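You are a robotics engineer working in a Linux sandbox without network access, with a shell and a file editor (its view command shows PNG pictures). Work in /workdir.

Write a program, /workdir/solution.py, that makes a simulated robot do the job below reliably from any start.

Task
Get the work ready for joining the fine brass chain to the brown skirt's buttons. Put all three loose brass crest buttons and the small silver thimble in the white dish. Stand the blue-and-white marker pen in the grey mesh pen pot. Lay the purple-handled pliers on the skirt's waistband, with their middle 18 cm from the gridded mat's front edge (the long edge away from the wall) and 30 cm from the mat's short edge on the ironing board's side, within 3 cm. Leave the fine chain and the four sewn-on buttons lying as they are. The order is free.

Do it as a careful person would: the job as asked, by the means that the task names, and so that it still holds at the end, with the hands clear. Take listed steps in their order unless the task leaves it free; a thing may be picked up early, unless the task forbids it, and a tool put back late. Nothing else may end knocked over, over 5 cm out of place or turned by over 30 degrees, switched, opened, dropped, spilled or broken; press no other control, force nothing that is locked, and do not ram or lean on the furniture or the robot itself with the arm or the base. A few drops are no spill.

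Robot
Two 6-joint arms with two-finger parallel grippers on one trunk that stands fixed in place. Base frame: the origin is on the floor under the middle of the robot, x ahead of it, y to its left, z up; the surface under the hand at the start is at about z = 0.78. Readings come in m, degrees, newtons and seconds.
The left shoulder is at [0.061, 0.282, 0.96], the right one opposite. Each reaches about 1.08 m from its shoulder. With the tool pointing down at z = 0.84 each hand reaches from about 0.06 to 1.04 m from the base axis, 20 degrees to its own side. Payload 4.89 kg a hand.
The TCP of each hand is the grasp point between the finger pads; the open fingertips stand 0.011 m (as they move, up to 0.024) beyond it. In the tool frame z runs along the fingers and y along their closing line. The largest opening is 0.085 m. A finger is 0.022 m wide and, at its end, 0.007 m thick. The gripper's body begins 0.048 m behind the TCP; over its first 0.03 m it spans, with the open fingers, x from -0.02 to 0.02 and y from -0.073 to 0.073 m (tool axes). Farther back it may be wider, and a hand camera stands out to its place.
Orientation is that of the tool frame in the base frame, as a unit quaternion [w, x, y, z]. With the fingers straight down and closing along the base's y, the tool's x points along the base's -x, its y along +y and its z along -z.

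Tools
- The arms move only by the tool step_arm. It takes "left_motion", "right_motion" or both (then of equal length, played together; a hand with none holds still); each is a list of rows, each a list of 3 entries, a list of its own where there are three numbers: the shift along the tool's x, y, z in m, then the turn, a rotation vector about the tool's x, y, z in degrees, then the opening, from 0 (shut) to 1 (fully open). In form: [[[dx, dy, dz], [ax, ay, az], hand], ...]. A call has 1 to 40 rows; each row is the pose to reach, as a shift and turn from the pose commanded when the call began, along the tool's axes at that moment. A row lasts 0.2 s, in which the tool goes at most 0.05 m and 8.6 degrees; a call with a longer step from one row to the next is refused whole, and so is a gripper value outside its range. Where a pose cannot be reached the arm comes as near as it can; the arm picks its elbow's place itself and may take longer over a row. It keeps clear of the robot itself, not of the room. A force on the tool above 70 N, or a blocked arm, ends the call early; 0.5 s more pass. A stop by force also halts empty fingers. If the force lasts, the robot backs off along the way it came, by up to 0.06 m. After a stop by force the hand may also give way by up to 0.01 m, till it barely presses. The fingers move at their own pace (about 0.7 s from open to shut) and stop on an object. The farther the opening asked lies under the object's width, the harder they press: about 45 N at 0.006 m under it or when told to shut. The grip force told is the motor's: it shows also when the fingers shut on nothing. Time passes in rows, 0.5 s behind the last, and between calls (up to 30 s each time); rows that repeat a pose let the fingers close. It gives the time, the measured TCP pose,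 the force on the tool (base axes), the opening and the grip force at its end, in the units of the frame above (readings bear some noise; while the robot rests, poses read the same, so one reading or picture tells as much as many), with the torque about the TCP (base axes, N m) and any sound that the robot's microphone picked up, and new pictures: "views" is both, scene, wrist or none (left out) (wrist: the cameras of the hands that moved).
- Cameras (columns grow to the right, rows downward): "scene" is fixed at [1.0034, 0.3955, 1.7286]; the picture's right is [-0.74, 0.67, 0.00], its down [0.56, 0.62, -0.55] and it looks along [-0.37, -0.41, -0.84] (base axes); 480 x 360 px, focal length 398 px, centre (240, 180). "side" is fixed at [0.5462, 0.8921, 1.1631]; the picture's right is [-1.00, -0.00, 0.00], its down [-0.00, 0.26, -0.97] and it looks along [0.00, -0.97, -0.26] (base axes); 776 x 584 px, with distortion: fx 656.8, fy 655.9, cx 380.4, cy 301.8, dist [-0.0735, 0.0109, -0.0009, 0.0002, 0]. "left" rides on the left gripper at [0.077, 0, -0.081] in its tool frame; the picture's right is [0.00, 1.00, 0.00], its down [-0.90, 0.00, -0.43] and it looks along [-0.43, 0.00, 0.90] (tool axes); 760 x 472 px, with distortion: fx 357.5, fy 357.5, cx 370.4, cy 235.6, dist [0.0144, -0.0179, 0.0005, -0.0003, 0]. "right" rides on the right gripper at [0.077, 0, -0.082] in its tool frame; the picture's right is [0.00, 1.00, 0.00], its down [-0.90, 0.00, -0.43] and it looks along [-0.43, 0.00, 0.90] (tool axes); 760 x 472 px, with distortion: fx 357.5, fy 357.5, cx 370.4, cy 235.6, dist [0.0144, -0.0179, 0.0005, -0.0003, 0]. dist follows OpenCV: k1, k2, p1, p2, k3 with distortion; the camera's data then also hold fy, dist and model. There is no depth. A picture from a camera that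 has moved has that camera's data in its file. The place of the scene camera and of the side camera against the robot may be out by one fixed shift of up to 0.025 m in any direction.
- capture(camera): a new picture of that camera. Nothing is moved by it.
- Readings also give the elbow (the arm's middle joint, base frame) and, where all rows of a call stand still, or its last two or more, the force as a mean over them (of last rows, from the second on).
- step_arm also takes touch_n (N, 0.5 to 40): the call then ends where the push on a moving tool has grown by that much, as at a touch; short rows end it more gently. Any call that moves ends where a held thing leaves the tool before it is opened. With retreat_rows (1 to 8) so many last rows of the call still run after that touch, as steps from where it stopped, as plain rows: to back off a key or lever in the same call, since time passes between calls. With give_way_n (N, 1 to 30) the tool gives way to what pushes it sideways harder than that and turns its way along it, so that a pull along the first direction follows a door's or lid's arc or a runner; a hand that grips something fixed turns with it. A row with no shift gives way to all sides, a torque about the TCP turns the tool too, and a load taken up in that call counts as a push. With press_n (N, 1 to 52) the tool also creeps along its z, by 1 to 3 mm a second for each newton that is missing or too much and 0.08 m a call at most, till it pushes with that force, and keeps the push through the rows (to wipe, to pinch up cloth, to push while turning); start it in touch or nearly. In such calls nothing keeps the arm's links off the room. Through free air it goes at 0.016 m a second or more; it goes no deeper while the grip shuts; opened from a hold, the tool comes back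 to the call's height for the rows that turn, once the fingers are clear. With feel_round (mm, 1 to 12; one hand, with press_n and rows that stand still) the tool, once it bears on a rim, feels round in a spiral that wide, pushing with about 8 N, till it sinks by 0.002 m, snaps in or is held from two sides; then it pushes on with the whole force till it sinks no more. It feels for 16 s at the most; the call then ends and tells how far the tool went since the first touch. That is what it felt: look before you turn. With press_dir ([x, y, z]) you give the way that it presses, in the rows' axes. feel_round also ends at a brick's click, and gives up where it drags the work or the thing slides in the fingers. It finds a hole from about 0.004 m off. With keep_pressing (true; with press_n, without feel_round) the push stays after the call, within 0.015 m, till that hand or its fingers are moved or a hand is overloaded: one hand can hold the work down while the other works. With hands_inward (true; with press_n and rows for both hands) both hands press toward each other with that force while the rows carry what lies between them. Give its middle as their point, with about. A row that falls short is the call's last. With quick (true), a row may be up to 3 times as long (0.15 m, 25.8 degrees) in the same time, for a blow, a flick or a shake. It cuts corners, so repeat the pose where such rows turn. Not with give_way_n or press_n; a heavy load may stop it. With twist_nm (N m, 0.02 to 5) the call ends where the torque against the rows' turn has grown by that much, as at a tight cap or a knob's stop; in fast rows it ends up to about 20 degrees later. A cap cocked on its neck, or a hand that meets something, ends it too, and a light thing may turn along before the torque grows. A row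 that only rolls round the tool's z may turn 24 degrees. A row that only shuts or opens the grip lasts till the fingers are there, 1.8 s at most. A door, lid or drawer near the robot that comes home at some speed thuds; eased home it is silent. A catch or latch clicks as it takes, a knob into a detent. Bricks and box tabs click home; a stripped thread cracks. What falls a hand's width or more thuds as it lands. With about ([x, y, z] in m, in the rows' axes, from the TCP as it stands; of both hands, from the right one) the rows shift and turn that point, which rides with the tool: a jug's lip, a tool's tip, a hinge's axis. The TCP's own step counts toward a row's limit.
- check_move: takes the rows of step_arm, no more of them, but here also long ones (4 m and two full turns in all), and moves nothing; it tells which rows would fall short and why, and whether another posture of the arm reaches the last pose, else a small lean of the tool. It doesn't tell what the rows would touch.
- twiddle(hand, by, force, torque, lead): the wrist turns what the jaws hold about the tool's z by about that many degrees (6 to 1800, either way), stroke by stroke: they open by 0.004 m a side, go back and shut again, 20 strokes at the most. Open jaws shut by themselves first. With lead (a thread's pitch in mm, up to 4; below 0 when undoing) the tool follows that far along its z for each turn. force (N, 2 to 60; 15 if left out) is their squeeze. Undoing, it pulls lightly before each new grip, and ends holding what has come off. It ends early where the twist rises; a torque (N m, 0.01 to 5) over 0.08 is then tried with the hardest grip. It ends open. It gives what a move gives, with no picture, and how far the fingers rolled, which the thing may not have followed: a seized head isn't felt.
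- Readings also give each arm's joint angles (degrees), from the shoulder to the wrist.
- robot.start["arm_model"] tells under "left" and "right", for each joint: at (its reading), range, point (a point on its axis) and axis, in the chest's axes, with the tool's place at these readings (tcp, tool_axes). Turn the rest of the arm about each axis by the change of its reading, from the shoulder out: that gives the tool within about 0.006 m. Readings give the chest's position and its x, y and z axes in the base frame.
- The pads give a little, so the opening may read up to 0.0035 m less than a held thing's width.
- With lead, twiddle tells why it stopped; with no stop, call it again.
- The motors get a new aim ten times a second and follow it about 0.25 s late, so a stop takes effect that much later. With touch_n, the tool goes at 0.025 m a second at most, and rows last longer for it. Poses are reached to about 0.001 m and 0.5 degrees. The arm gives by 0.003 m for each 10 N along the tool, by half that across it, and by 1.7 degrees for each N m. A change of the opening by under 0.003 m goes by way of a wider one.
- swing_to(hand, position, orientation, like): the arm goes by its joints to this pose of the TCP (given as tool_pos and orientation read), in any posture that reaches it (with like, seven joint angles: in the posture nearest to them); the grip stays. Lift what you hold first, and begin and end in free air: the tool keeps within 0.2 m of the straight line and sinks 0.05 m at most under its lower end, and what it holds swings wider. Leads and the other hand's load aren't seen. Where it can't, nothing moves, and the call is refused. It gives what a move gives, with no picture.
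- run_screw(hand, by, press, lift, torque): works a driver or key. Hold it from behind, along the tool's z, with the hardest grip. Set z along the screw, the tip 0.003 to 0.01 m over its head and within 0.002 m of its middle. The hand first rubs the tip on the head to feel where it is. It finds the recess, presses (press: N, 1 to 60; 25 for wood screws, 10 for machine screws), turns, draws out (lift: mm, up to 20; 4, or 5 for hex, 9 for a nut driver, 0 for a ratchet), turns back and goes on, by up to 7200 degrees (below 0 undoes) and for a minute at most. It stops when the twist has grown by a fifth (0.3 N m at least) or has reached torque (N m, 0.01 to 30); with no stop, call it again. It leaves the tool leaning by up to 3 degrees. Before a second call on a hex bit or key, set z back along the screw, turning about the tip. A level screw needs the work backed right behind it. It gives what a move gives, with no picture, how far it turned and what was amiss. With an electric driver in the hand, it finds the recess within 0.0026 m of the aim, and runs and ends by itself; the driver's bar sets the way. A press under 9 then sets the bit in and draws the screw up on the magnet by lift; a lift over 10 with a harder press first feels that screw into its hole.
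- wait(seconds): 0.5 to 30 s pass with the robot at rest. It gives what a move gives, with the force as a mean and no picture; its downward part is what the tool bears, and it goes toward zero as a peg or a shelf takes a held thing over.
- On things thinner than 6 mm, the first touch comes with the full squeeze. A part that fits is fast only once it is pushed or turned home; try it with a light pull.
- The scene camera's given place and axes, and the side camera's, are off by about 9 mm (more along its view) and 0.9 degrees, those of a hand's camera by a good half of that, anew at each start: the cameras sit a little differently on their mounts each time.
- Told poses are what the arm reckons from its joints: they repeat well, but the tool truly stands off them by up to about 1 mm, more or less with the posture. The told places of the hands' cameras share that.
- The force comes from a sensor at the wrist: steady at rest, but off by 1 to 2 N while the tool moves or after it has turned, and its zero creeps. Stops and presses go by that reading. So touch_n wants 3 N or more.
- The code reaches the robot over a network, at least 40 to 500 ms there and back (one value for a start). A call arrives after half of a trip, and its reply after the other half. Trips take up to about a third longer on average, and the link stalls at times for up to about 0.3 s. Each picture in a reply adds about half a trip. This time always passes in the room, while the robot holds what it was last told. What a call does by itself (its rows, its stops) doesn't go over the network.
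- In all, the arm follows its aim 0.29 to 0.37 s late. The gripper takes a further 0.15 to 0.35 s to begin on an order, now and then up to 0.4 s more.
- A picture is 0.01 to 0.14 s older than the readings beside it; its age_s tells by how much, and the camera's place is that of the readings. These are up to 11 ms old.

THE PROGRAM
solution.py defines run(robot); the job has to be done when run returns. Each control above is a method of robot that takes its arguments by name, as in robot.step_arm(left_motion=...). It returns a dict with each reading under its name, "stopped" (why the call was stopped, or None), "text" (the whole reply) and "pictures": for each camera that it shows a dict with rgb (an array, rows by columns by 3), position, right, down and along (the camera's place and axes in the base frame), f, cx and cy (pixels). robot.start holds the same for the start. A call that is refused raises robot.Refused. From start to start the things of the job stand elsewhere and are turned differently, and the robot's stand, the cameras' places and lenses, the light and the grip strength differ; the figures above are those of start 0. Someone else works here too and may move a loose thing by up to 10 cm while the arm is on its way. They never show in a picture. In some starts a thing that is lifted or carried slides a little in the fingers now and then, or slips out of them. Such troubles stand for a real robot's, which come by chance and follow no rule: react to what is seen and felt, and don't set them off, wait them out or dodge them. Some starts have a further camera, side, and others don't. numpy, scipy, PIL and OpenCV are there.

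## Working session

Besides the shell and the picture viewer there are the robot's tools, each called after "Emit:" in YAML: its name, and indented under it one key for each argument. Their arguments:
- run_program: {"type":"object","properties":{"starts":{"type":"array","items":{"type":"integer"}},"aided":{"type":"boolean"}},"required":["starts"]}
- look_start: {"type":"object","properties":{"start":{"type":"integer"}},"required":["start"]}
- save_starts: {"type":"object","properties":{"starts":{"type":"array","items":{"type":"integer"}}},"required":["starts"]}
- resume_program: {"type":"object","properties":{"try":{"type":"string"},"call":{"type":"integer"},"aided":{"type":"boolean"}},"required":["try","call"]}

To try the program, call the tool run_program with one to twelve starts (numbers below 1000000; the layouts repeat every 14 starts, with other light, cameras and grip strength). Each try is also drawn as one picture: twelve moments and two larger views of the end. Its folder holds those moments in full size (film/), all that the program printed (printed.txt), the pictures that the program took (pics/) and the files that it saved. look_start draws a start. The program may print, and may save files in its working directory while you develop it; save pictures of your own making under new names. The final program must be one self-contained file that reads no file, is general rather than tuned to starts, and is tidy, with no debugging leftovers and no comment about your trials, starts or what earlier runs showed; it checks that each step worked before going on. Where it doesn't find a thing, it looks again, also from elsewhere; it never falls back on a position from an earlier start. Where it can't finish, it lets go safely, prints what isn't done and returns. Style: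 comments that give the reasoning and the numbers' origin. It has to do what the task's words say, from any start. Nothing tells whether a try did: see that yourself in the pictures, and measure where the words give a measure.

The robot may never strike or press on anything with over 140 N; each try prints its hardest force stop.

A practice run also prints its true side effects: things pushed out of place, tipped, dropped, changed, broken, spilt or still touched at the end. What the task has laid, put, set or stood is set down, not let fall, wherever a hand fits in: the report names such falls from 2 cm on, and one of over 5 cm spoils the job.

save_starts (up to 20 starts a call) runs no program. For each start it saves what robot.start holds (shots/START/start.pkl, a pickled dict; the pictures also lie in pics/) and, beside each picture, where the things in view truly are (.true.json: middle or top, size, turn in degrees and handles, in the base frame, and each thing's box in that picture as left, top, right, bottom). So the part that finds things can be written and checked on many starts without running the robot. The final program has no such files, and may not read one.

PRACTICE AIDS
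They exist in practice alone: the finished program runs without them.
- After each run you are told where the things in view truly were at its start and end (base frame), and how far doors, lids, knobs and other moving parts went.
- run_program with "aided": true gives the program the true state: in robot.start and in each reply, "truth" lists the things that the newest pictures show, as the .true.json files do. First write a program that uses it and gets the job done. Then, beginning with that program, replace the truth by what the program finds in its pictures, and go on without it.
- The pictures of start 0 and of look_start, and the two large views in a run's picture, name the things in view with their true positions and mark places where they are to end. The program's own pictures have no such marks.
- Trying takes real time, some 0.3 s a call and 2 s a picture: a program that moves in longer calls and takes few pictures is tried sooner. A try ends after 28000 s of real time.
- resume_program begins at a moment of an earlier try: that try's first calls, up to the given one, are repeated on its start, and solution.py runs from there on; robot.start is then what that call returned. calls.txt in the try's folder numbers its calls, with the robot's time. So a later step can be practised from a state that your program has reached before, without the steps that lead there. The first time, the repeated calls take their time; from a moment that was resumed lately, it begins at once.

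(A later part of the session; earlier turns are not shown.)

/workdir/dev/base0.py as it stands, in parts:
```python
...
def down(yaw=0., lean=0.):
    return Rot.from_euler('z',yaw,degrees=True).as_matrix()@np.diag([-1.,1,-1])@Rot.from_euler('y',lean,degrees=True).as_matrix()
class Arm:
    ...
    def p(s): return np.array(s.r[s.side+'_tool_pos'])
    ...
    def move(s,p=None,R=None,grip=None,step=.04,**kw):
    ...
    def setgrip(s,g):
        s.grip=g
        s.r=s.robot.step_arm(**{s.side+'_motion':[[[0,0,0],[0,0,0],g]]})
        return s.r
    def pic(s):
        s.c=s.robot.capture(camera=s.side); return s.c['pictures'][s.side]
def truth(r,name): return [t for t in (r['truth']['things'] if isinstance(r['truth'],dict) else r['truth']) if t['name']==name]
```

View /workdir/v/a.png

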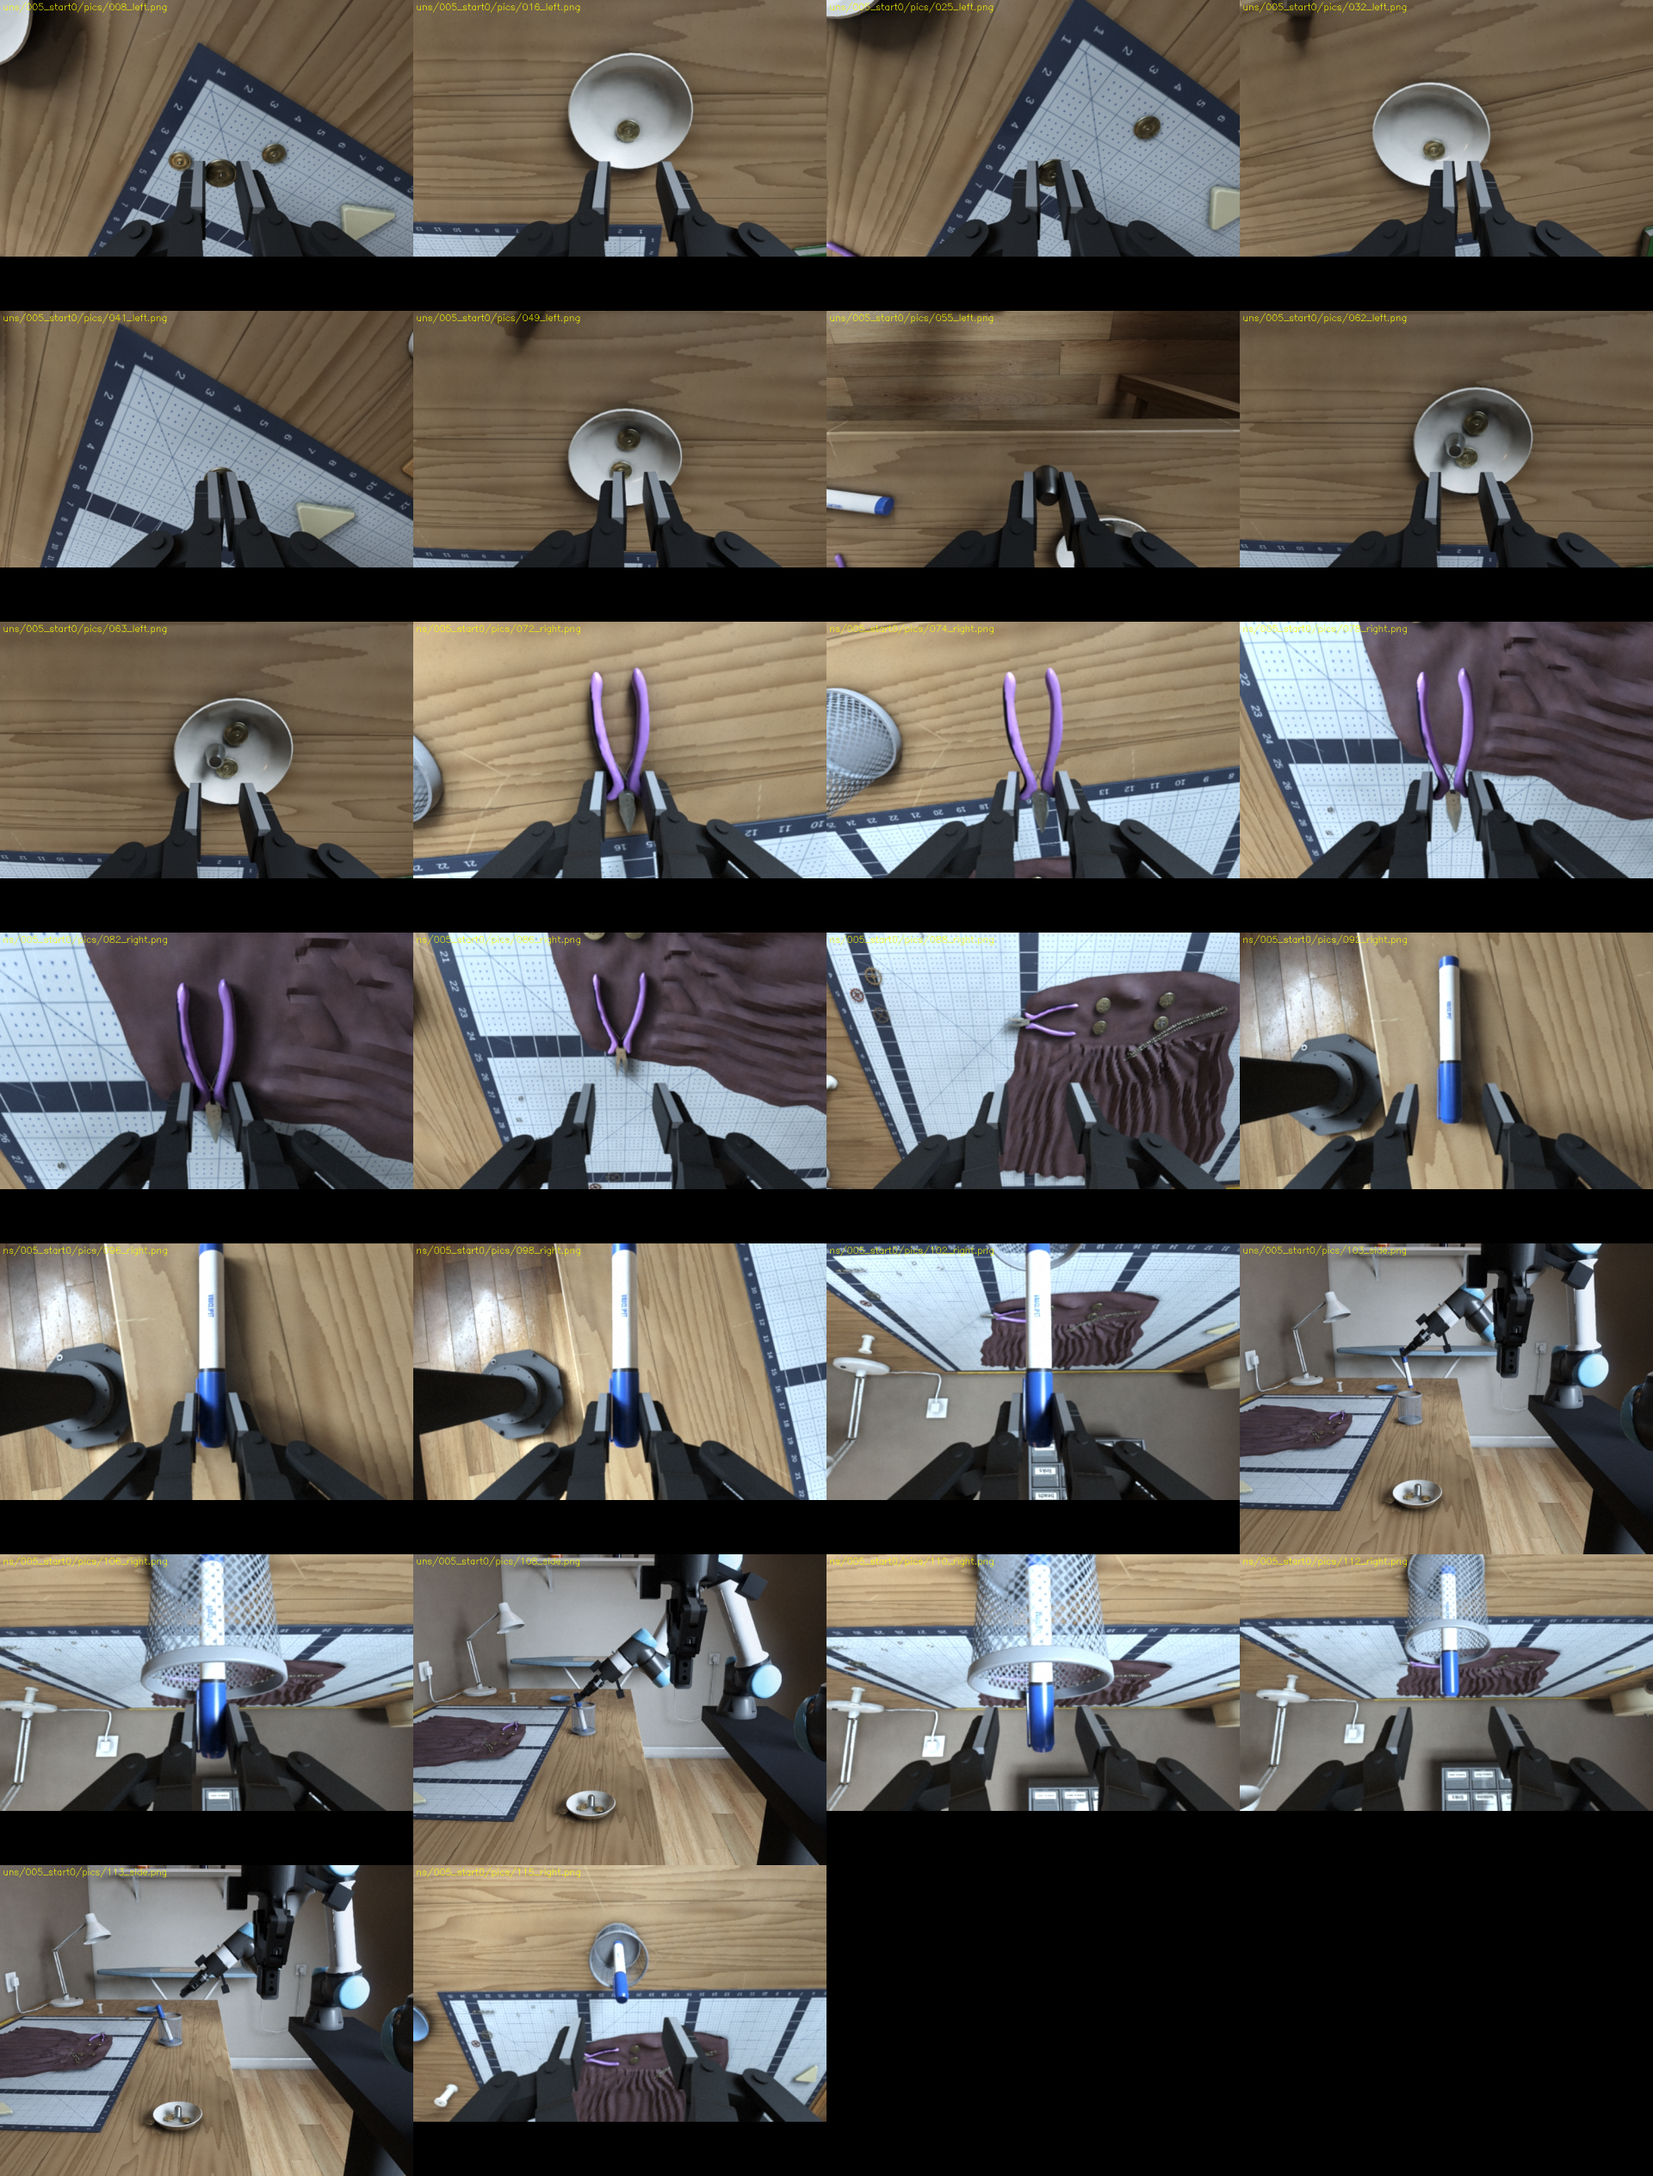

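```bash
cd /workdir; cat dev/base0.py > solution.py; cat >> solution.py <<'E'
def near(r,p):
    return min(truth(r,'spare crest button'),key=lambda t:np.linalg.norm(np.array(t['centre'][:2])-p[:2]))
def run(robot):
    L=Arm(robot,'left')
    B=[np.array(t['centre']) for t in truth(robot.start,'spare crest button')]
    B.sort(key=lambda b:b[0]); b=B[2]
    L.move([b[0],b[1],.87],down(-60),grip=.42); L.pic()
    rng=np.random.default_rng(0)
    for ask in (.019,.0175,.016):
      for up in (.0005,.0012,.002):
        for rep in range(2):
            off=rng.uniform(-.002,.002,2); q=b[:2]+off
            L.move([*q,.811],down(-60),grip=.42); L.move([*q,.795],step=.002,touch_n=4); z=L.p[2]
            L.move([*q,z+up]); z1=L.p[2]
            L.setgrip(ask/.0853); w1,f1,z2,F=L.w,L.r['left_finger_force'],L.p[2],L.r['left_contact_force'][2]
            L.move([*q,.83],step=.01); t=near(L.r,b)
            print('ask %.4f up %.4f touch %.4f z %.4f %.4f Fz %.1f w %.4f %.4f f %.1f %.1f'%(ask,up,z,z1,z2,F,w1,L.w,f1,L.r['left_finger_force']),np.round((np.array(t['centre'])-L.p)*1000,1),t['tilt'])
            L.move([*b[:2],z2+.001],step=.01); L.setgrip(.42); L.move([*b[:2],.82]); b=np.array(near(L.r,b)['centre'])
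E
```

```text
(no output)
```

Emit:
run_program:
  starts: [0]
  aided: true

```text
start 0: the program ran to its end; ended at 200 s after 146 calls; force stops 0; side effects: none; picture: runs/006_start0/film.png
truly, at the start (base frame, m): spare crest button middle [0.78, 0.25, 0.785], turned -70.0 degrees; white dish middle [0.584, 0.264, 0.79], turned -29.0 degrees; spare crest button middle [0.765, 0.21, 0.785], turned 40.0 degrees; spare crest button middle [0.835, 0.26, 0.785], turned -150.0 degrees; thimble middle [0.462, 0.194, 0.791], turned 130.0 degrees; fabric marker middle [0.515, -0.025, 0.789], turned -100.0 degrees; pen pot middle [0.643, -0.245, 0.829], turned -22.0 degrees; chain-nose pliers middle [0.665, -0.095, 0.784], turned 0.0 degrees; gathered skirt middle [0.992, -0.155, 0.786], its own corners [[0.848, -0.002, 0.789], [0.864, -0.311, 0.788], [1.247, -0.427, 0.783], [1.24, 0.106, 0.783]], 100% lying open; fine brass chain middle [0.918, -0.088, 0.788]; chain-nose pliers grip middle [0.663, -0.074, 0.783], turned to 17.0 degrees (shut 17.0, open 0.0)
truly, at the end (base frame, m): spare crest button middle [0.78, 0.25, 0.785], turned -70.0 degrees; white dish middle [0.584, 0.264, 0.79], turned -29.0 degrees; spare crest button middle [0.765, 0.21, 0.785], turned 40.0 degrees; spare crest button middle [0.827, 0.261, 0.785], turned -161.0 degrees; thimble middle [0.462, 0.194, 0.791], turned 130.0 degrees; fabric marker middle [0.515, -0.025, 0.789], turned -100.0 degrees; pen pot middle [0.643, -0.245, 0.829], turned -22.0 degrees; chain-nose pliers middle [0.665, -0.095, 0.784], turned 0.0 degrees; gathered skirt middle [0.992, -0.155, 0.786], its own corners [[0.848, -0.002, 0.789], [0.864, -0.311, 0.788], [1.247, -0.427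, 0.783], [1.24, 0.106, 0.783]], 100% lying open; fine brass chain middle [0.918, -0.088, 0.788]; marking chalk middle [0.973, 0.233, 0.786], turned -70.0 degrees; thread spool middle [0.92, 0.405, 0.801], turned -90.0 degrees; notebook middle [0.87, 0.57, 0.786], turned -84.0 degrees; ruler middle [1.15, 0.34, 0.781], turned 0.0 degrees; sewn crest button middle [0.87, -0.111, 0.786], turned -89.0 degrees; chain-nose pliers grip middle [0.663, -0.074, 0.783], turned to 17.0 degrees (shut 17.0, open 0.0)
truly, parts that move: chain-nose pliers grip turns from 17 (shut) to 0 (open) degrees: 17 at the start, 17 to 17 on the way, 17 at the end
ask 0.0190 up 0.0005 touch 0.8053 z 0.8053 0.8078 Fz 3.6 w 0.0197 0.0190 f 0.6 0.1 [ -1.    1.1 -42.7] 180
ask 0.0190 up 0.0005 touch 0.8054 z 0.8054 0.8076 Fz 4.0 w 0.0197 0.0190 f 1.2 0.0 [ -0.7   0.9 -43.1] 180
ask 0.0190 up 0.0012 touch 0.8053 z 0.8063 0.8071 Fz 1.5 w 0.0197 0.0190 f 0.6 0.1 [ -0.6  -1.4 -44.8] 180
ask 0.0190 up 0.0012 touch 0.8054 z 0.8063 0.8070 Fz 1.5 w 0.0190 0.0190 f 0.2 0.0 [ -0.7   0.1 -44.3] 180
ask 0.0190 up 0.0020 touch 0.8054 z 0.8070 0.8078 Fz 1.1 w 0.0190 0.0190 f 0.5 0.0 [  0.6  -1.5 -44.6] 180
ask 0.0190 up 0.0020 touch 0.8050 z 0.8071 0.8080 Fz 1.1 w 0.0197 0.0190 f 0.3 0.0 [ -0.7   2.6 -44. ] 180
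ask 0.0175 up 0.0005 touch 0.8052 z 0.8053 0.8081 Fz 3.3 w 0.0173 0.0173 f 0.1 0.0 [ -0.3   2.7 -42.3] 180
ask 0.0175 up 0.0005 touch 0.8054 z 0.8058 0.8075 Fz 3.5 w 0.0177 0.0173 f 0.3 0.0 [ -1.8   1.3 -43.3] 180
ask 0.0175 up 0.0012 touch 0.8054 z 0.8063 0.8076 Fz 2.4 w 0.0173 0.0173 f 0.2 0.1 [ -1.6  -1.4 -43.6] 180
ask 0.0175 up 0.0012 touch 0.8055 z 0.8067 0.8068 Fz -0.3 w 0.0207 0.0207 f 17.1 16.6 [ -0.6   1.  -21.3] 180
ask 0.0175 up 0.0020 touch 0.8054 z 0.8072 0.8080 Fz 0.0 w 0.0163 0.0173 f 0.1 0.1 [  1.4   1.9 -45.2] 180
ask 0.0175 up 0.0020 touch 0.8053 z 0.8074 0.8074 Fz -0.3 w 0.0197 0.0197 f 6.7 6.0 [ -0.6  -0.4 -22.1] 179
ask 0.0160 up 0.0005 touch 0.8055 z 0.8055 0.8063 Fz 2.7 w 0.0207 0.0207 f 25.2 24.7 [ -1.    1.1 -21.5] 179
ask 0.0160 up 0.0005 touch 0.8052 z 0.8052 0.8062 Fz 2.6 w 0.0207 0.0207 f 26.3 26.4 [  0.2  -0.8 -21. ] 180
ask 0.0160 up 0.0012 touch 0.8052 z 0.8062 0.8064 Fz 0.3 w 0.0207 0.0207 f 25.9 26.4 [  0.6  -1.2 -21.3] 180
ask 0.0160 up 0.0012 touch 0.8052 z 0.8062 0.8064 Fz -0.2 w 0.0207 0.0207 f 27.2 27.3 [ -0.5   1.1 -21.5] 180
ask 0.0160 up 0.0020 touch 0.8052 z 0.8072 0.8089 Fz 0.0 w 0.0139 0.0160 f 0.2 0.2 [ -1.6  -2.1 -44.5] 180
ask 0.0160 up 0.0020 touch 0.8054 z 0.8074 0.8074 Fz -0.5 w 0.0197 0.0190 f 17.7 17.2 [ -1.3   0.7 -22.3] 180
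```

```bash
cd /workdir; cat dev/base0.py > solution.py; cat >> solution.py <<'E'
def near(r,p):
    return min(truth(r,'spare crest button'),key=lambda t:np.linalg.norm(np.array(t['centre'][:2])-p[:2]))
def run(robot):
    L=Arm(robot,'left')
    B=[np.array(t['centre']) for t in truth(robot.start,'spare crest button')]
    B.sort(key=lambda b:b[0]); b=B[2]; home=b+[.01,-.04,0]
    L.move([b[0],b[1],.87],down(-60),grip=.42); L.pic()
    rng=np.random.default_rng(0)
    for ask in (.016,.013,0.):
      for up in (-.001,0,.0008):
        out=[]
        for rep in range(8):
            off=rng.uniform(-.003,.003,2); q=b[:2]+off; R=down(rng.uniform(-70,-30))
            L.move([*q,.811],R,grip=.42); L.move([*q,.795],step=.002,touch_n=4); z=L.p[2]
            if up: L.move([*q,z+up])
            L.setgrip(ask/.0853); w1,f1,z2,F=L.w,L.r['left_finger_force'],L.p[2],L.r['left_contact_force'][2]
            L.move([*q,.83],step=.01); t=near(L.r,b); dz=(t['centre'][2]-L.p[2])*1000
            out.append('%.1f/%.1f/%.0f/%.1f%s'%(w1*1000,L.w*1000,dz,(z2-z)*1000,'' if L.w>.0195 and dz>-25 else '!'))
            L.move([*home[:2],.812]);L.move([*home[:2],z2+.001],step=.01); L.setgrip(.42); L.move([*home[:2],.82]); b=np.array(near(L.r,home)['centre'])
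        print(ask,up,' '.join(out))
E
```

```text
(no output)
```

Emit:
run_program:
  starts: [0]
  aided: true

```text
start 0: the program ran to its end; ended at 833 s after 626 calls; force stops 0; side effects: none; picture: runs/007_start0/film.png
truly, at the start (base frame, m): spare crest button middle [0.78, 0.25, 0.785], turned -70.0 degrees; white dish middle [0.584, 0.264, 0.79], turned -29.0 degrees; spare crest button middle [0.765, 0.21, 0.785], turned 40.0 degrees; spare crest button middle [0.835, 0.26, 0.785], turned -150.0 degrees; thimble middle [0.462, 0.194, 0.791], turned 130.0 degrees; fabric marker middle [0.515, -0.025, 0.789], turned -100.0 degrees; pen pot middle [0.643, -0.245, 0.829], turned -22.0 degrees; chain-nose pliers middle [0.665, -0.095, 0.784], turned 0.0 degrees; gathered skirt middle [0.992, -0.155, 0.786], its own corners [[0.848, -0.002, 0.789], [0.864, -0.311, 0.788], [1.247, -0.427, 0.783], [1.24, 0.106, 0.783]], 100% lying open; fine brass chain middle [0.918, -0.088, 0.788]; chain-nose pliers grip middle [0.663, -0.074, 0.783], turned to 17.0 degrees (shut 17.0, open 0.0)
truly, at the end (base frame, m): spare crest button middle [0.782, 0.251, 0.785], turned -70.0 degrees; white dish middle [0.584, 0.264, 0.79], turned -29.0 degrees; spare crest button middle [0.767, 0.211, 0.785], turned 40.0 degrees; spare crest button middle [0.843, 0.223, 0.785], turned 129.0 degrees; thimble middle [0.462, 0.194, 0.791], turned 130.0 degrees; fabric marker middle [0.515, -0.025, 0.789], turned -100.0 degrees; pen pot middle [0.643, -0.245, 0.829], turned -22.0 degrees; chain-nose pliers middle [0.665, -0.095, 0.784], turned 0.0 degrees; gathered skirt middle [0.993, -0.155, 0.786], its own corners [[0.849, -0.002, 0.789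], [0.865, -0.311, 0.788], [1.248, -0.427, 0.783], [1.242, 0.105, 0.783]], 100% lying open; fine brass chain middle [0.919, -0.087, 0.788]; marking chalk middle [0.974, 0.233, 0.786], turned -70.0 degrees; thread spool middle [0.92, 0.405, 0.801], turned -90.0 degrees; thread spool middle [0.98, 0.41, 0.801], turned -90.0 degrees; ruler middle [1.15, 0.34, 0.781], turned 0.0 degrees; sewn crest button middle [0.871, -0.11, 0.786], turned -89.0 degrees; sewn crest button middle [0.906, -0.109, 0.786], turned -58.0 degrees
truly, parts that move: chain-nose pliers grip turns from 17 (shut) to 0 (open) degrees: 17 at the start, 17 to 17 on the way, 17 at the end
0.016 -0.001 14.3/16.0/-28/3.0! 16.3/15.6/-31/2.3! 20.7/20.7/-21/0.9 16.7/15.6/-31/2.3! 21.1/21.1/-21/1.3 16.3/15.6/-29/2.4! 15.0/18.7/-28/2.8! 20.7/20.7/-21/1.0
0.016 0 15.6/15.6/-42/2.7! 21.1/21.1/-21/0.9 16.0/15.6/-42/2.2! 15.6/15.6/-42/3.0! 16.0/15.6/-42/2.3! 15.6/15.6/-42/2.6! 16.0/15.6/-42/2.7! 21.1/21.1/-21/1.3
0.016 0.0008 15.6/15.6/-43/2.9! 15.6/15.6/-43/2.7! 15.6/15.6/-43/2.7! 15.6/15.6/-43/3.0! 15.6/15.6/-43/2.7! 20.7/20.7/-21/1.1 15.6/15.6/-43/2.8! 16.0/15.6/-43/2.7!
0.013 -0.001 12.2/12.2/-40/3.1! 13.9/12.9/-22/2.9! 20.7/20.7/-21/1.4 20.7/20.7/-21/1.2 20.7/20.7/-22/1.0 20.7/20.7/-21/1.3 15.0/12.9/-22/3.2! 13.6/12.9/-43/3.6!
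0.013 0 13.6/12.9/-29/3.3! 12.9/13.3/-22/3.5! 13.6/13.3/-43/3.9! 20.7/20.7/-21/1.3 13.3/12.9/-41/3.5! 12.9/12.9/-42/3.0! 20.7/20.7/-21/0.8 12.9/12.9/-23/3.5!
0.013 0.0008 20.7/20.7/-22/1.2 21.1/21.1/-21/1.1 13.9/12.2/-38/3.7! 12.9/12.9/-23/3.5! 20.7/20.7/-21/1.1 12.9/12.9/-23/3.4! 13.6/12.9/-43/3.8! 20.7/20.7/-21/1.0
0.0 -0.001 21.1/21.1/-22/1.0 12.2/12.2/-22/4.1! 20.7/20.7/-21/1.2 20.7/20.7/-21/1.2 0.0/0.0/-33/5.7! 20.7/20.7/-21/1.1 2.7/0.0/-27/3.8! 11.9/11.9/-23/4.0!
0.0 0 21.1/21.1/-21/1.2 12.2/12.2/-23/4.2! 21.1/21.1/-21/1.2 20.7/20.7/-21/0.9 20.7/20.7/-22/1.3 20.7/20.7/-20/1.2 12.2/12.2/-23/4.0! 20.7/20.7/-21/1.4
0.0 0.0008 11.2/11.2/-22/5.2! 11.9/11.9/-23/4.7! 11.9/11.9/-23/4.6! 20.7/20.7/-21/1.2 11.9/11.9/-23/4.2! 21.1/21.1/-21/1.1 11.6/11.6/-23/5.2! 1.4/1.4/-24/3.8!
```

```bash
cd /workdir; cat dev/base0.py > solution.py; cat >> solution.py <<'E'
def near(r,p):
    return min(truth(r,'spare crest button'),key=lambda t:np.linalg.norm(np.array(t['centre'][:2])-p[:2]))
def run(robot):
    L=Arm(robot,'left')
    B=[np.array(t['centre']) for t in truth(robot.start,'spare crest button')]
    B.sort(key=lambda b:b[0]); b=B[2]; home=b+[.01,-.04,0]
    L.move([b[0],b[1],.87],down(0),grip=.42); L.pic()
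    rng=np.random.default_rng(0)
    for seq in ((.0255,.022,.015),(.0255,.0215,.015),(.023,0.)):
      for up in (.0012,):
        for offy in (0,0,.002,-.002,.004,-.004):
            q=b[:2]+[rng.uniform(-.002,.002),offy]; R=down(0); out=[]
            L.move([*q,.811],R,grip=.42); L.move([*q,.795],step=.002,touch_n=4); z=L.p[2]
            if up: L.move([*q,z+up])
            for a in seq:
                L.setgrip(a/.0853); t=near(L.r,b)
                out.append('w%.1f z%.1f F%.1f dy%.0f t%d |'%(L.w*1000,(L.p[2]-z)*1000,L.r['left_contact_force'][2],(t['centre'][1]-L.p[1])*1000,t['tilt']))
            z2=L.p[2]
            L.move([*q,.83],step=.01); t=near(L.r,b); dz=(t['centre'][2]-L.p[2])*1000
            print(offy,' '.join(out),'%.1f %.0f'%(L.w*1000,dz),'' if L.w>.0195 and dz>-25 else 'FAIL')
            L.move([*home[:2],z2+.001],step=.01); L.setgrip(.42); L.move([*home[:2],.82]); b=np.array(near(L.r,home)['centre'])
E
```

```text
(no output)
```

Emit:
run_program:
  starts: [0]
  aided: true

```text
start 0: the program ran to its end; ended at 250 s after 176 calls; force stops 0; side effects: none; picture: runs/008_start0/film.png
truly, at the start (base frame, m): spare crest button middle [0.78, 0.25, 0.785], turned -70.0 degrees; white dish middle [0.584, 0.264, 0.79], turned -29.0 degrees; spare crest button middle [0.765, 0.21, 0.785], turned 40.0 degrees; spare crest button middle [0.835, 0.26, 0.785], turned -150.0 degrees; thimble middle [0.462, 0.194, 0.791], turned 130.0 degrees; fabric marker middle [0.515, -0.025, 0.789], turned -100.0 degrees; pen pot middle [0.643, -0.245, 0.829], turned -22.0 degrees; chain-nose pliers middle [0.665, -0.095, 0.784], turned 0.0 degrees; gathered skirt middle [0.992, -0.155, 0.786], its own corners [[0.848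, -0.002, 0.789], [0.864, -0.311, 0.788], [1.247, -0.427, 0.783], [1.24, 0.106, 0.783]], 100% lying open; fine brass chain middle [0.918, -0.088, 0.788]; chain-nose pliers grip middle [0.663, -0.074, 0.783], turned to 17.0 degrees (shut 17.0, open 0.0)
truly, at the end (base frame, m): spare crest button middle [0.78, 0.25, 0.785], turned -70.0 degrees; white dish middle [0.584, 0.264, 0.79], turned -29.0 degrees; spare crest button middle [0.765, 0.21, 0.785], turned 40.0 degrees; spare crest button middle [0.845, 0.22, 0.785], turned -146.0 degrees; thimble middle [0.462, 0.194, 0.791], turned 130.0 degrees; fabric marker middle [0.515, -0.025, 0.789], turned -100.0 degrees; pen pot middle [0.643, -0.245, 0.829], turned -22.0 degrees; chain-nose pliers middle [0.665, -0.095, 0.784], turned 0.0 degrees; gathered skirt middle [0.992, -0.155, 0.786], its own corners [[0.848, -0.002, 0.789], [0.864, -0.311, 0.788], [1.247, -0.427, 0.783], [1.24, 0.106, 0.783]], 100% lying open; fine brass chain middle [0.918, -0.088, 0.788]; marking chalk middle [0.973, 0.233, 0.786], turned -70.0 degrees; thread spool middle [0.92, 0.405, 0.801], turned -90.0 degrees; thread spool middle [0.98, 0.41, 0.801], turned -90.0 degrees; ruler middle [1.15, 0.34, 0.781], turned 0.0 degrees; sewn crest button middle [0.87, -0.111, 0.786], turned -89.0 degrees; sewn crest button middle [0.905, -0.109, 0.786], turned -58.0 degrees
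truly, parts that move: chain-nose pliers grip turns from 17 (shut) to 0 (open) degrees: 17 at the start, 17 to 17 on the way, 17 at the end
0 w25.2 z0.9 F0.0 dy-1 t180 | w22.4 z0.9 F-0.2 dy-1 t180 | w20.7 z1.0 F-0.1 dy-1 t180 | 20.7 -21 
0 w25.5 z1.0 F0.1 dy1 t180 | w22.4 z1.1 F-0.1 dy1 t180 | w20.7 z1.1 F0.0 dy-0 t180 | 20.7 -21 
0.002 w25.5 z1.0 F0.1 dy-2 t180 | w22.4 z1.0 F-0.1 dy-1 t180 | w20.7 z1.6 F-0.2 dy1 t179 | 20.7 -21 
-0.002 w25.2 z1.1 F0.1 dy2 t180 | w22.4 z1.1 F0.1 dy1 t180 | w20.7 z1.2 F-0.3 dy-0 t180 | 20.7 -21 
0.004 w25.2 z1.0 F0.1 dy-2 t180 | w22.4 z1.0 F0.2 dy0 t180 | w20.7 z1.1 F-0.1 dy0 t180 | 20.7 -21 
-0.004 w25.5 z1.2 F-0.7 dy2 t180 | w22.4 z1.2 F-0.4 dy1 t180 | w20.7 z1.2 F-0.7 dy0 t179 | 20.7 -21 
0 w25.5 z1.4 F-0.1 dy0 t180 | w21.8 z1.4 F-0.1 dy0 t180 | w20.7 z1.5 F0.0 dy-1 t180 | 20.7 -21 
0 w25.5 z1.1 F-0.3 dy-1 t180 | w21.8 z1.2 F-0.2 dy0 t180 | w20.7 z1.2 F-0.2 dy0 t180 | 20.7 -21 
0.002 w25.5 z1.0 F-0.1 dy-2 t180 | w21.1 z1.0 F-0.1 dy-0 t180 | w20.7 z1.1 F-0.3 dy-0 t180 | 20.7 -22 
-0.002 w25.2 z1.1 F0.3 dy1 t180 | w21.1 z1.1 F0.3 dy0 t180 | w20.7 z1.2 F0.2 dy0 t180 | 20.7 -21 
0.004 w25.5 z1.3 F-0.2 dy-2 t180 | w21.8 z1.4 F-0.2 dy-0 t180 | w20.7 z1.5 F-0.5 dy-0 t180 | 20.7 -21 
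-0.004 w25.5 z1.4 F-0.5 dy1 t180 | w21.8 z1.4 F-0.4 dy0 t180 | w20.4 z1.5 F-0.5 dy0 t179 | 20.4 -22 
0 w23.1 z1.0 F0.1 dy0 t180 | w20.7 z1.3 F0.5 dy0 t180 | 20.7 -21 
0 w23.1 z1.0 F-0.3 dy-0 t180 | w20.7 z1.1 F-0.1 dy-0 t180 | 5.1 -19 FAIL
0.002 w22.8 z1.2 F-0.2 dy-1 t180 | w2.4 z3.6 F5.0 dy0 t180 | 0.0 -29 FAIL
-0.002 w22.8 z1.0 F0.2 dy1 t180 | w21.1 z1.2 F0.6 dy0 t180 | 21.1 -21 
0.004 w23.1 z1.2 F-0.2 dy-0 t180 | w20.7 z1.4 F0.0 dy-0 t180 | 20.7 -21 
-0.004 w23.1 z0.9 F0.0 dy1 t180 | w20.7 z1.1 F0.0 dy0 t180 | 20.7 -21
```

```bash
cd /workdir; cat > dev/collect.py <<'E'
import numpy as np, cv2, json
from scipy.spatial.transform import Rotation as Rot
def axes(yaw,lean=0.):
    return Rot.from_euler('z',yaw,degrees=True).as_matrix()@np.diag([-1.,1,-1])@Rot.from_euler('y',lean,degrees=True).as_matrix()
def hd(a): return np.array([np.cos(np.radians(a)),np.sin(np.radians(a)),0])
LOG=[]; KNOWN={}
class Hand:
    def __init__(s,robot,side):
        s.robot=robot;s.side=side;s.r=robot.start;s.ask=.0853;s.yaw=s.lean=0.;s.held=None
    @property
    def p(s): return np.array(s.r[s.side+'_tool_pos'])
    @property
    def R(s):
        w,x,y,z=s.r[s.side+'_orientation'];return Rot.from_quat([x,y,z,w]).as_matrix()
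    @property
    def w(s): return s.r[s.side+'_grip_width']
    def move(s,p=None,yaw=None,lean=None,step=.045,**kw):
        p=s.p if p is None else np.array(p,float); yaw=s.yaw if yaw is None else yaw; lean=s.lean if lean is None else lean
        turn=np.hypot(yaw-s.yaw,lean-s.lean)
        n=int(np.ceil(1.5*max(np.linalg.norm(p-s.p)/step,turn/8,.5)))
        if n>28 and not kw:
            s.move((p+s.p)/2,(yaw+s.yaw)/2,(lean+s.lean)/2,step); return s.move(p,yaw,lean,step)
        t=np.arange(1,n+1)/n; f=t if kw else t*t*(3-2*t); R0=s.R
        rows=[[(R0.T@(p-s.p)*k).tolist(),Rot.from_matrix(R0.T@axes(s.yaw+k*(yaw-s.yaw),s.lean+k*(lean-s.lean))).as_rotvec(degrees=True).tolist(),min(1,s.ask/.0853)] for k in f]
        s.r=s.robot.step_arm(**{s.side+'_motion':rows},**kw); s.yaw,s.lean=yaw,lean
        if s.r['stopped'] and 'as much as was asked' not in s.r['stopped']: print('STOP',s.r['stopped'],[l for l in s.r['text'].split('\n') if 'sound' in l])
        elif not kw and np.linalg.norm(s.p-p)>.004: print('SHORT',p,s.p,s.r['text'].split('\n')[-1])
        watch(s); return s.r
    def grip(s,w):
        s.ask=w; s.r=s.robot.step_arm(**{s.side+'_motion':[[[0,0,0],[0,0,0],min(1,w/.0853)]]}); watch(s)
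    def pic(s,tag):
        c=s.robot.capture(camera=s.side); P=c['pictures'][s.side]; s.r['truth']=c['truth']; watch(s)
        k=len(LOG); cv2.imwrite('d%03d.png'%k,P['rgb'][...,::-1])
        LOG.append(dict(tag=tag,side=s.side,tcp=s.p.tolist(),R=s.R.tolist(),w=s.w,yaw=s.yaw,lean=s.lean,held=s.held,truth=c['truth'],cam={a:np.asarray(b).tolist() for a,b in P.items() if a not in('rgb','model')}))
        json.dump(LOG,open('log.json','w'))
NAMES=('spare crest button','thimble','white dish','pen pot','fabric marker','chain-nose pliers','chain-nose pliers grip')
def watch(s):
    for n in NAMES:
        T=[t for t in s.r['truth'] if t['name']==n]
        if n not in KNOWN: KNOWN[n]=T; continue
        free=list(range(len(KNOWN[n])))
        for t in sorted(T,key=lambda t:min(np.linalg.norm(np.subtract(t['centre'],o['centre'])) for o in KNOWN[n])):
            i=min(free,key=lambda i:np.linalg.norm(np.subtract(t['centre'],KNOWN[n][i]['centre']))); free.remove(i); o=KNOWN[n][i]
            d=np.linalg.norm(np.subtract(t['centre'],o['centre']))
            if d>.012 and not (s.held and n.startswith(s.held)): print('MOVED',n,o['centre'],o.get('yaw'),'->',t['centre'],t.get('yaw'),t.get('tilt'),'t',s.r['time'],'tcp',s.p)
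            KNOWN[n][i]=t
    if s.held:
        t=min(KNOWN[s.held],key=lambda t:np.linalg.norm(np.array(t['centre'])-s.p)); rel=s.R.T@(np.array(t['centre'])-s.p)
        if s.rel is None: s.rel=rel
        elif np.linalg.norm(rel-s.rel)>.0025: print('SLID',s.held,np.round(s.rel*1000),np.round(rel*1000),t['centre'],t['yaw'],t['tilt'],'w',s.w,'t',s.r['time']); s.rel=rel
def C(n,i=0): return np.array(KNOWN[n][i]['centre'])
def take(H,n): H.held=n; H.rel=None; watch(H)
def pick_small(H,n,i,yaw):
    for a in range(4):
        b=C(n,i); H.move([*b[:2],.86],yaw,0); H.grip(.036); H.pic('near '+n)
        if np.linalg.norm(C(n,i)-b)>.003: continue
        H.move([*b[:2],.825])
        if np.linalg.norm(C(n,i)-b)>.003: H.move([*b[:2],.86]); continue
        if n=='thimble': H.move([*b[:2],.812],step=.004,touch_n=4); H.grip(.012); ok=H.w>.014
        else:
            H.move([*b[:2],.795],step=.003,touch_n=4); H.move(H.p+[0,0,.0012])
            for w in (.0255,.022,.016): H.grip(w)
            ok=H.w>.0195
        print('grasp',n,H.w,H.r[H.side+'_finger_force'],ok)
        if ok:
            H.dz=H.p[2]-KNOWN[n][i]['foot_top_z'][0]; take(H,n); H.move([*b[:2],.86],step=.02); return
        H.grip(.036); H.move([*b[:2],.86])
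def put_small(H,q,z,n,i):
    H.move([*q[:2],.86],step=.03); H.move([*q[:2],z+H.dz+.015]); r=H.move([*q[:2],z+H.dz],step=.003,touch_n=3)
    H.held_was=H.held; H.held=None; H.grip(H.w+.005); H.move([*q[:2],.86],step=.02)
    print('put',n,'touch' if r['stopped'] else '',np.round((C(n,i)-q)*1000),KNOWN[n][i]['centre'][2],KNOWN[n][i]['tilt'])
def run(robot):
    L,Rr=Hand(robot,'left'),Hand(robot,'right'); watch(L)
    rng=np.random.default_rng(int(abs(L.p[0])*1e4))
    Rr.move([.33,-.55,1.15])
    for H,s in ((L,1),(Rr,-1)):
        for p,yaw,lean in (((.50,.42,1.06),0,0),((.50,.10,1.06),0,0),((.66,.20,1.0),70,12),((.66,.36,1.0),-70,-10),((.76,.26 if s>0 else .46,1.0),0,0)):
            H.move([p[0],s*p[1],p[2]],s*yaw,lean); H.pic('survey')
        H.move([.33,s*.55,1.15],0,0)
    B='spare crest button'
    jobs=[(B,0),(B,1),(B,2),('thimble',0)]
    for k,(n,i) in enumerate(jobs):
        b=C(n,i); L.move([*b[:2],.93],-50 if k<3 else 0)
        for rep in range(4):
            pick_small(L,n,i,-50 if k<3 else rng.uniform(-40,40))
            if k==2 and rep==0:      # practice: a button on the wood, a picture of it from near and far
                for _ in range(99):
                    q=np.array([C('gathered') if 0 else b[0]-rng.uniform(.09,.2),b[1]+rng.uniform(-.1,.15),.78])
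                    if min(np.linalg.norm((q-C(m))[:2])-r for m,r in (('white dish',.1),('thimble',.05),('fabric marker',.11),('chain-nose pliers',.11)))>0: break
                put_small(L,q,.783,n,i); L.move([q[0]-.03,q[1]+.05,1.0],0); L.pic('far wood'); continue
            d=C('white dish'); L.move([d[0]+.02,d[1],.87],0,step=.03); L.pic('dish')
            if L.w<L.ask+.0015: L.held=None; print('lost'); L.move(L.p+[0,0,.12]); L.pic('lost'); continue
            d=C('white dish'); put_small(L,d+hd(45+(0,180,90,270)[k])*.016,.784+(.005 if k<3 else .002),n,i); break
    d=C('white dish')
    for yaw in (0,60): L.move(d+hd(yaw)*.035+[0,0,.09],yaw); L.pic('dish end')
    L.move([.33,.55,1.15],0)
    H=Rr; n='chain-nose pliers'
    for rep in range(4):
        t=KNOWN[n][0]; b=C(n); yaw=t['yaw']-8; g=b+axes(t['yaw'])@[-.015,.0065,0]
        H.move([*g[:2],.96],yaw,0); H.grip(.045); H.pic('near pliers'); H.move([*g[:2],.83])
        if np.linalg.norm(C(n)-b)>.003: H.move([*g[:2],.96]); continue
        H.move([*g[:2],.795],step=.004,touch_n=4); H.move(H.p+[0,0,.0025]); H.grip(.018); print('pliers',H.w,H.r['right_finger_force']); z0=H.p[2]; take(H,n)
        H.move([*g[:2],.85],step=.02); H.pic('held pliers')
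        goal=C(B,0)*0+[START[0]+.14,START[1]-.517,0]
        H.move([goal[0]-.1,g[1]-.03,.85],step=.03); H.move([goal[0]-.1,goal[1],.85],step=.03); H.move([goal[0],goal[1]-.008,.85],-90,step=.03); H.pic('held pliers')
        if H.w<H.ask+.002: H.held=None; print('lost'); H.move(H.p+[0,0,.15],0); H.pic('lost'); continue
        r=H.move([goal[0],goal[1]-.008,z0+.004],step=.004,touch_n=3); H.held=None; H.grip(.036); H.move(H.p+[0,0,.1],step=.02); H.pic('laid pliers'); print('pliers at',C(n)-goal,KNOWN[n][0]['yaw'],r['stopped'] is not None)
        H.move([goal[0]-.03,goal[1],.98],0); H.pic('laid pliers'); break
    n='fabric marker'
    for rep in range(4):
        t=KNOWN[n][0]; c=C(n); yaw=t['yaw']; pot=C('pen pot')
        az=np.degrees(np.arctan2(c[1]+.42,c[0]-.06))-10
        if abs((yaw-az+180)%360-180)>150 or np.linalg.norm((c+hd(yaw)*.1-pot)[:2])<.11: yaw+=180
        yaw=(yaw-az+180)%360-180+az; u=hd(yaw); R=axes(yaw,30)
        H.move([c[0]+.03,c[1],.98],0,0); H.pic('near marker')
        tcp=c+u*.047-R[:,2]*.017; tcp[2]=.8078
        H.move([*tcp[:2],.98],yaw,30); H.grip(.04); H.move(tcp+[0,0,.04]); H.pic('pre marker')
        if np.linalg.norm(C(n)-c)>.003: H.move([*tcp[:2],.98]); continue
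        H.move(tcp,step=.005,touch_n=4); H.grip(0); print('marker',H.w); foot=H.R.T@(C(n)-u*.0675-H.p); take(H,n); H.pic('held marker')
        H.move(tcp+[0,0,.2],step=.03); H.pic('held marker')
        y2=np.degrees(np.arctan2(pot[1]+.42,pot[0]-.06))
        H.move([pot[0]+.03,pot[1]+.03,1.04],y2,0,step=.03); H.pic('pot held'); pot=C('pen pot')
        R=axes(y2,-48); f=np.array([*pot[:2],.90])
        H.move(f-R@foot-hd(y2)*.07,y2,-48,step=.03); H.pic('pot held')
        if H.w<.01: H.held=None; print('lost'); H.move([.6,-.25,1.08],0,0); H.pic('lost'); continue
        pot=C('pen pot'); f=np.array([*pot[:2],.90]); H.move(f-R@foot); f[2]=.81; H.move(f-R@foot,step=.02); f[2]=.775; H.move(f-R@foot,step=.003,touch_n=3); print('floor',(H.p+H.R@foot)[2])
        H.held=None; H.grip(.045); H.move(H.p-R[:,2]*.08,step=.02); H.pic('stood'); H.move([pot[0]+.03,pot[1],1.05],y2,0); H.pic('stood'); print('marker at',C(n)-C('pen pot'),KNOWN[n][0]['tilt']); break
    H.move([.33,-.55,1.15],0,0)
_run=run
def run(robot):
    global START
    START=min([t['centre'] for t in robot.start['truth'] if t['name']=='spare crest button']); _run(robot)
E
cp dev/collect.py solution.py
```

```text
(no output)
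```

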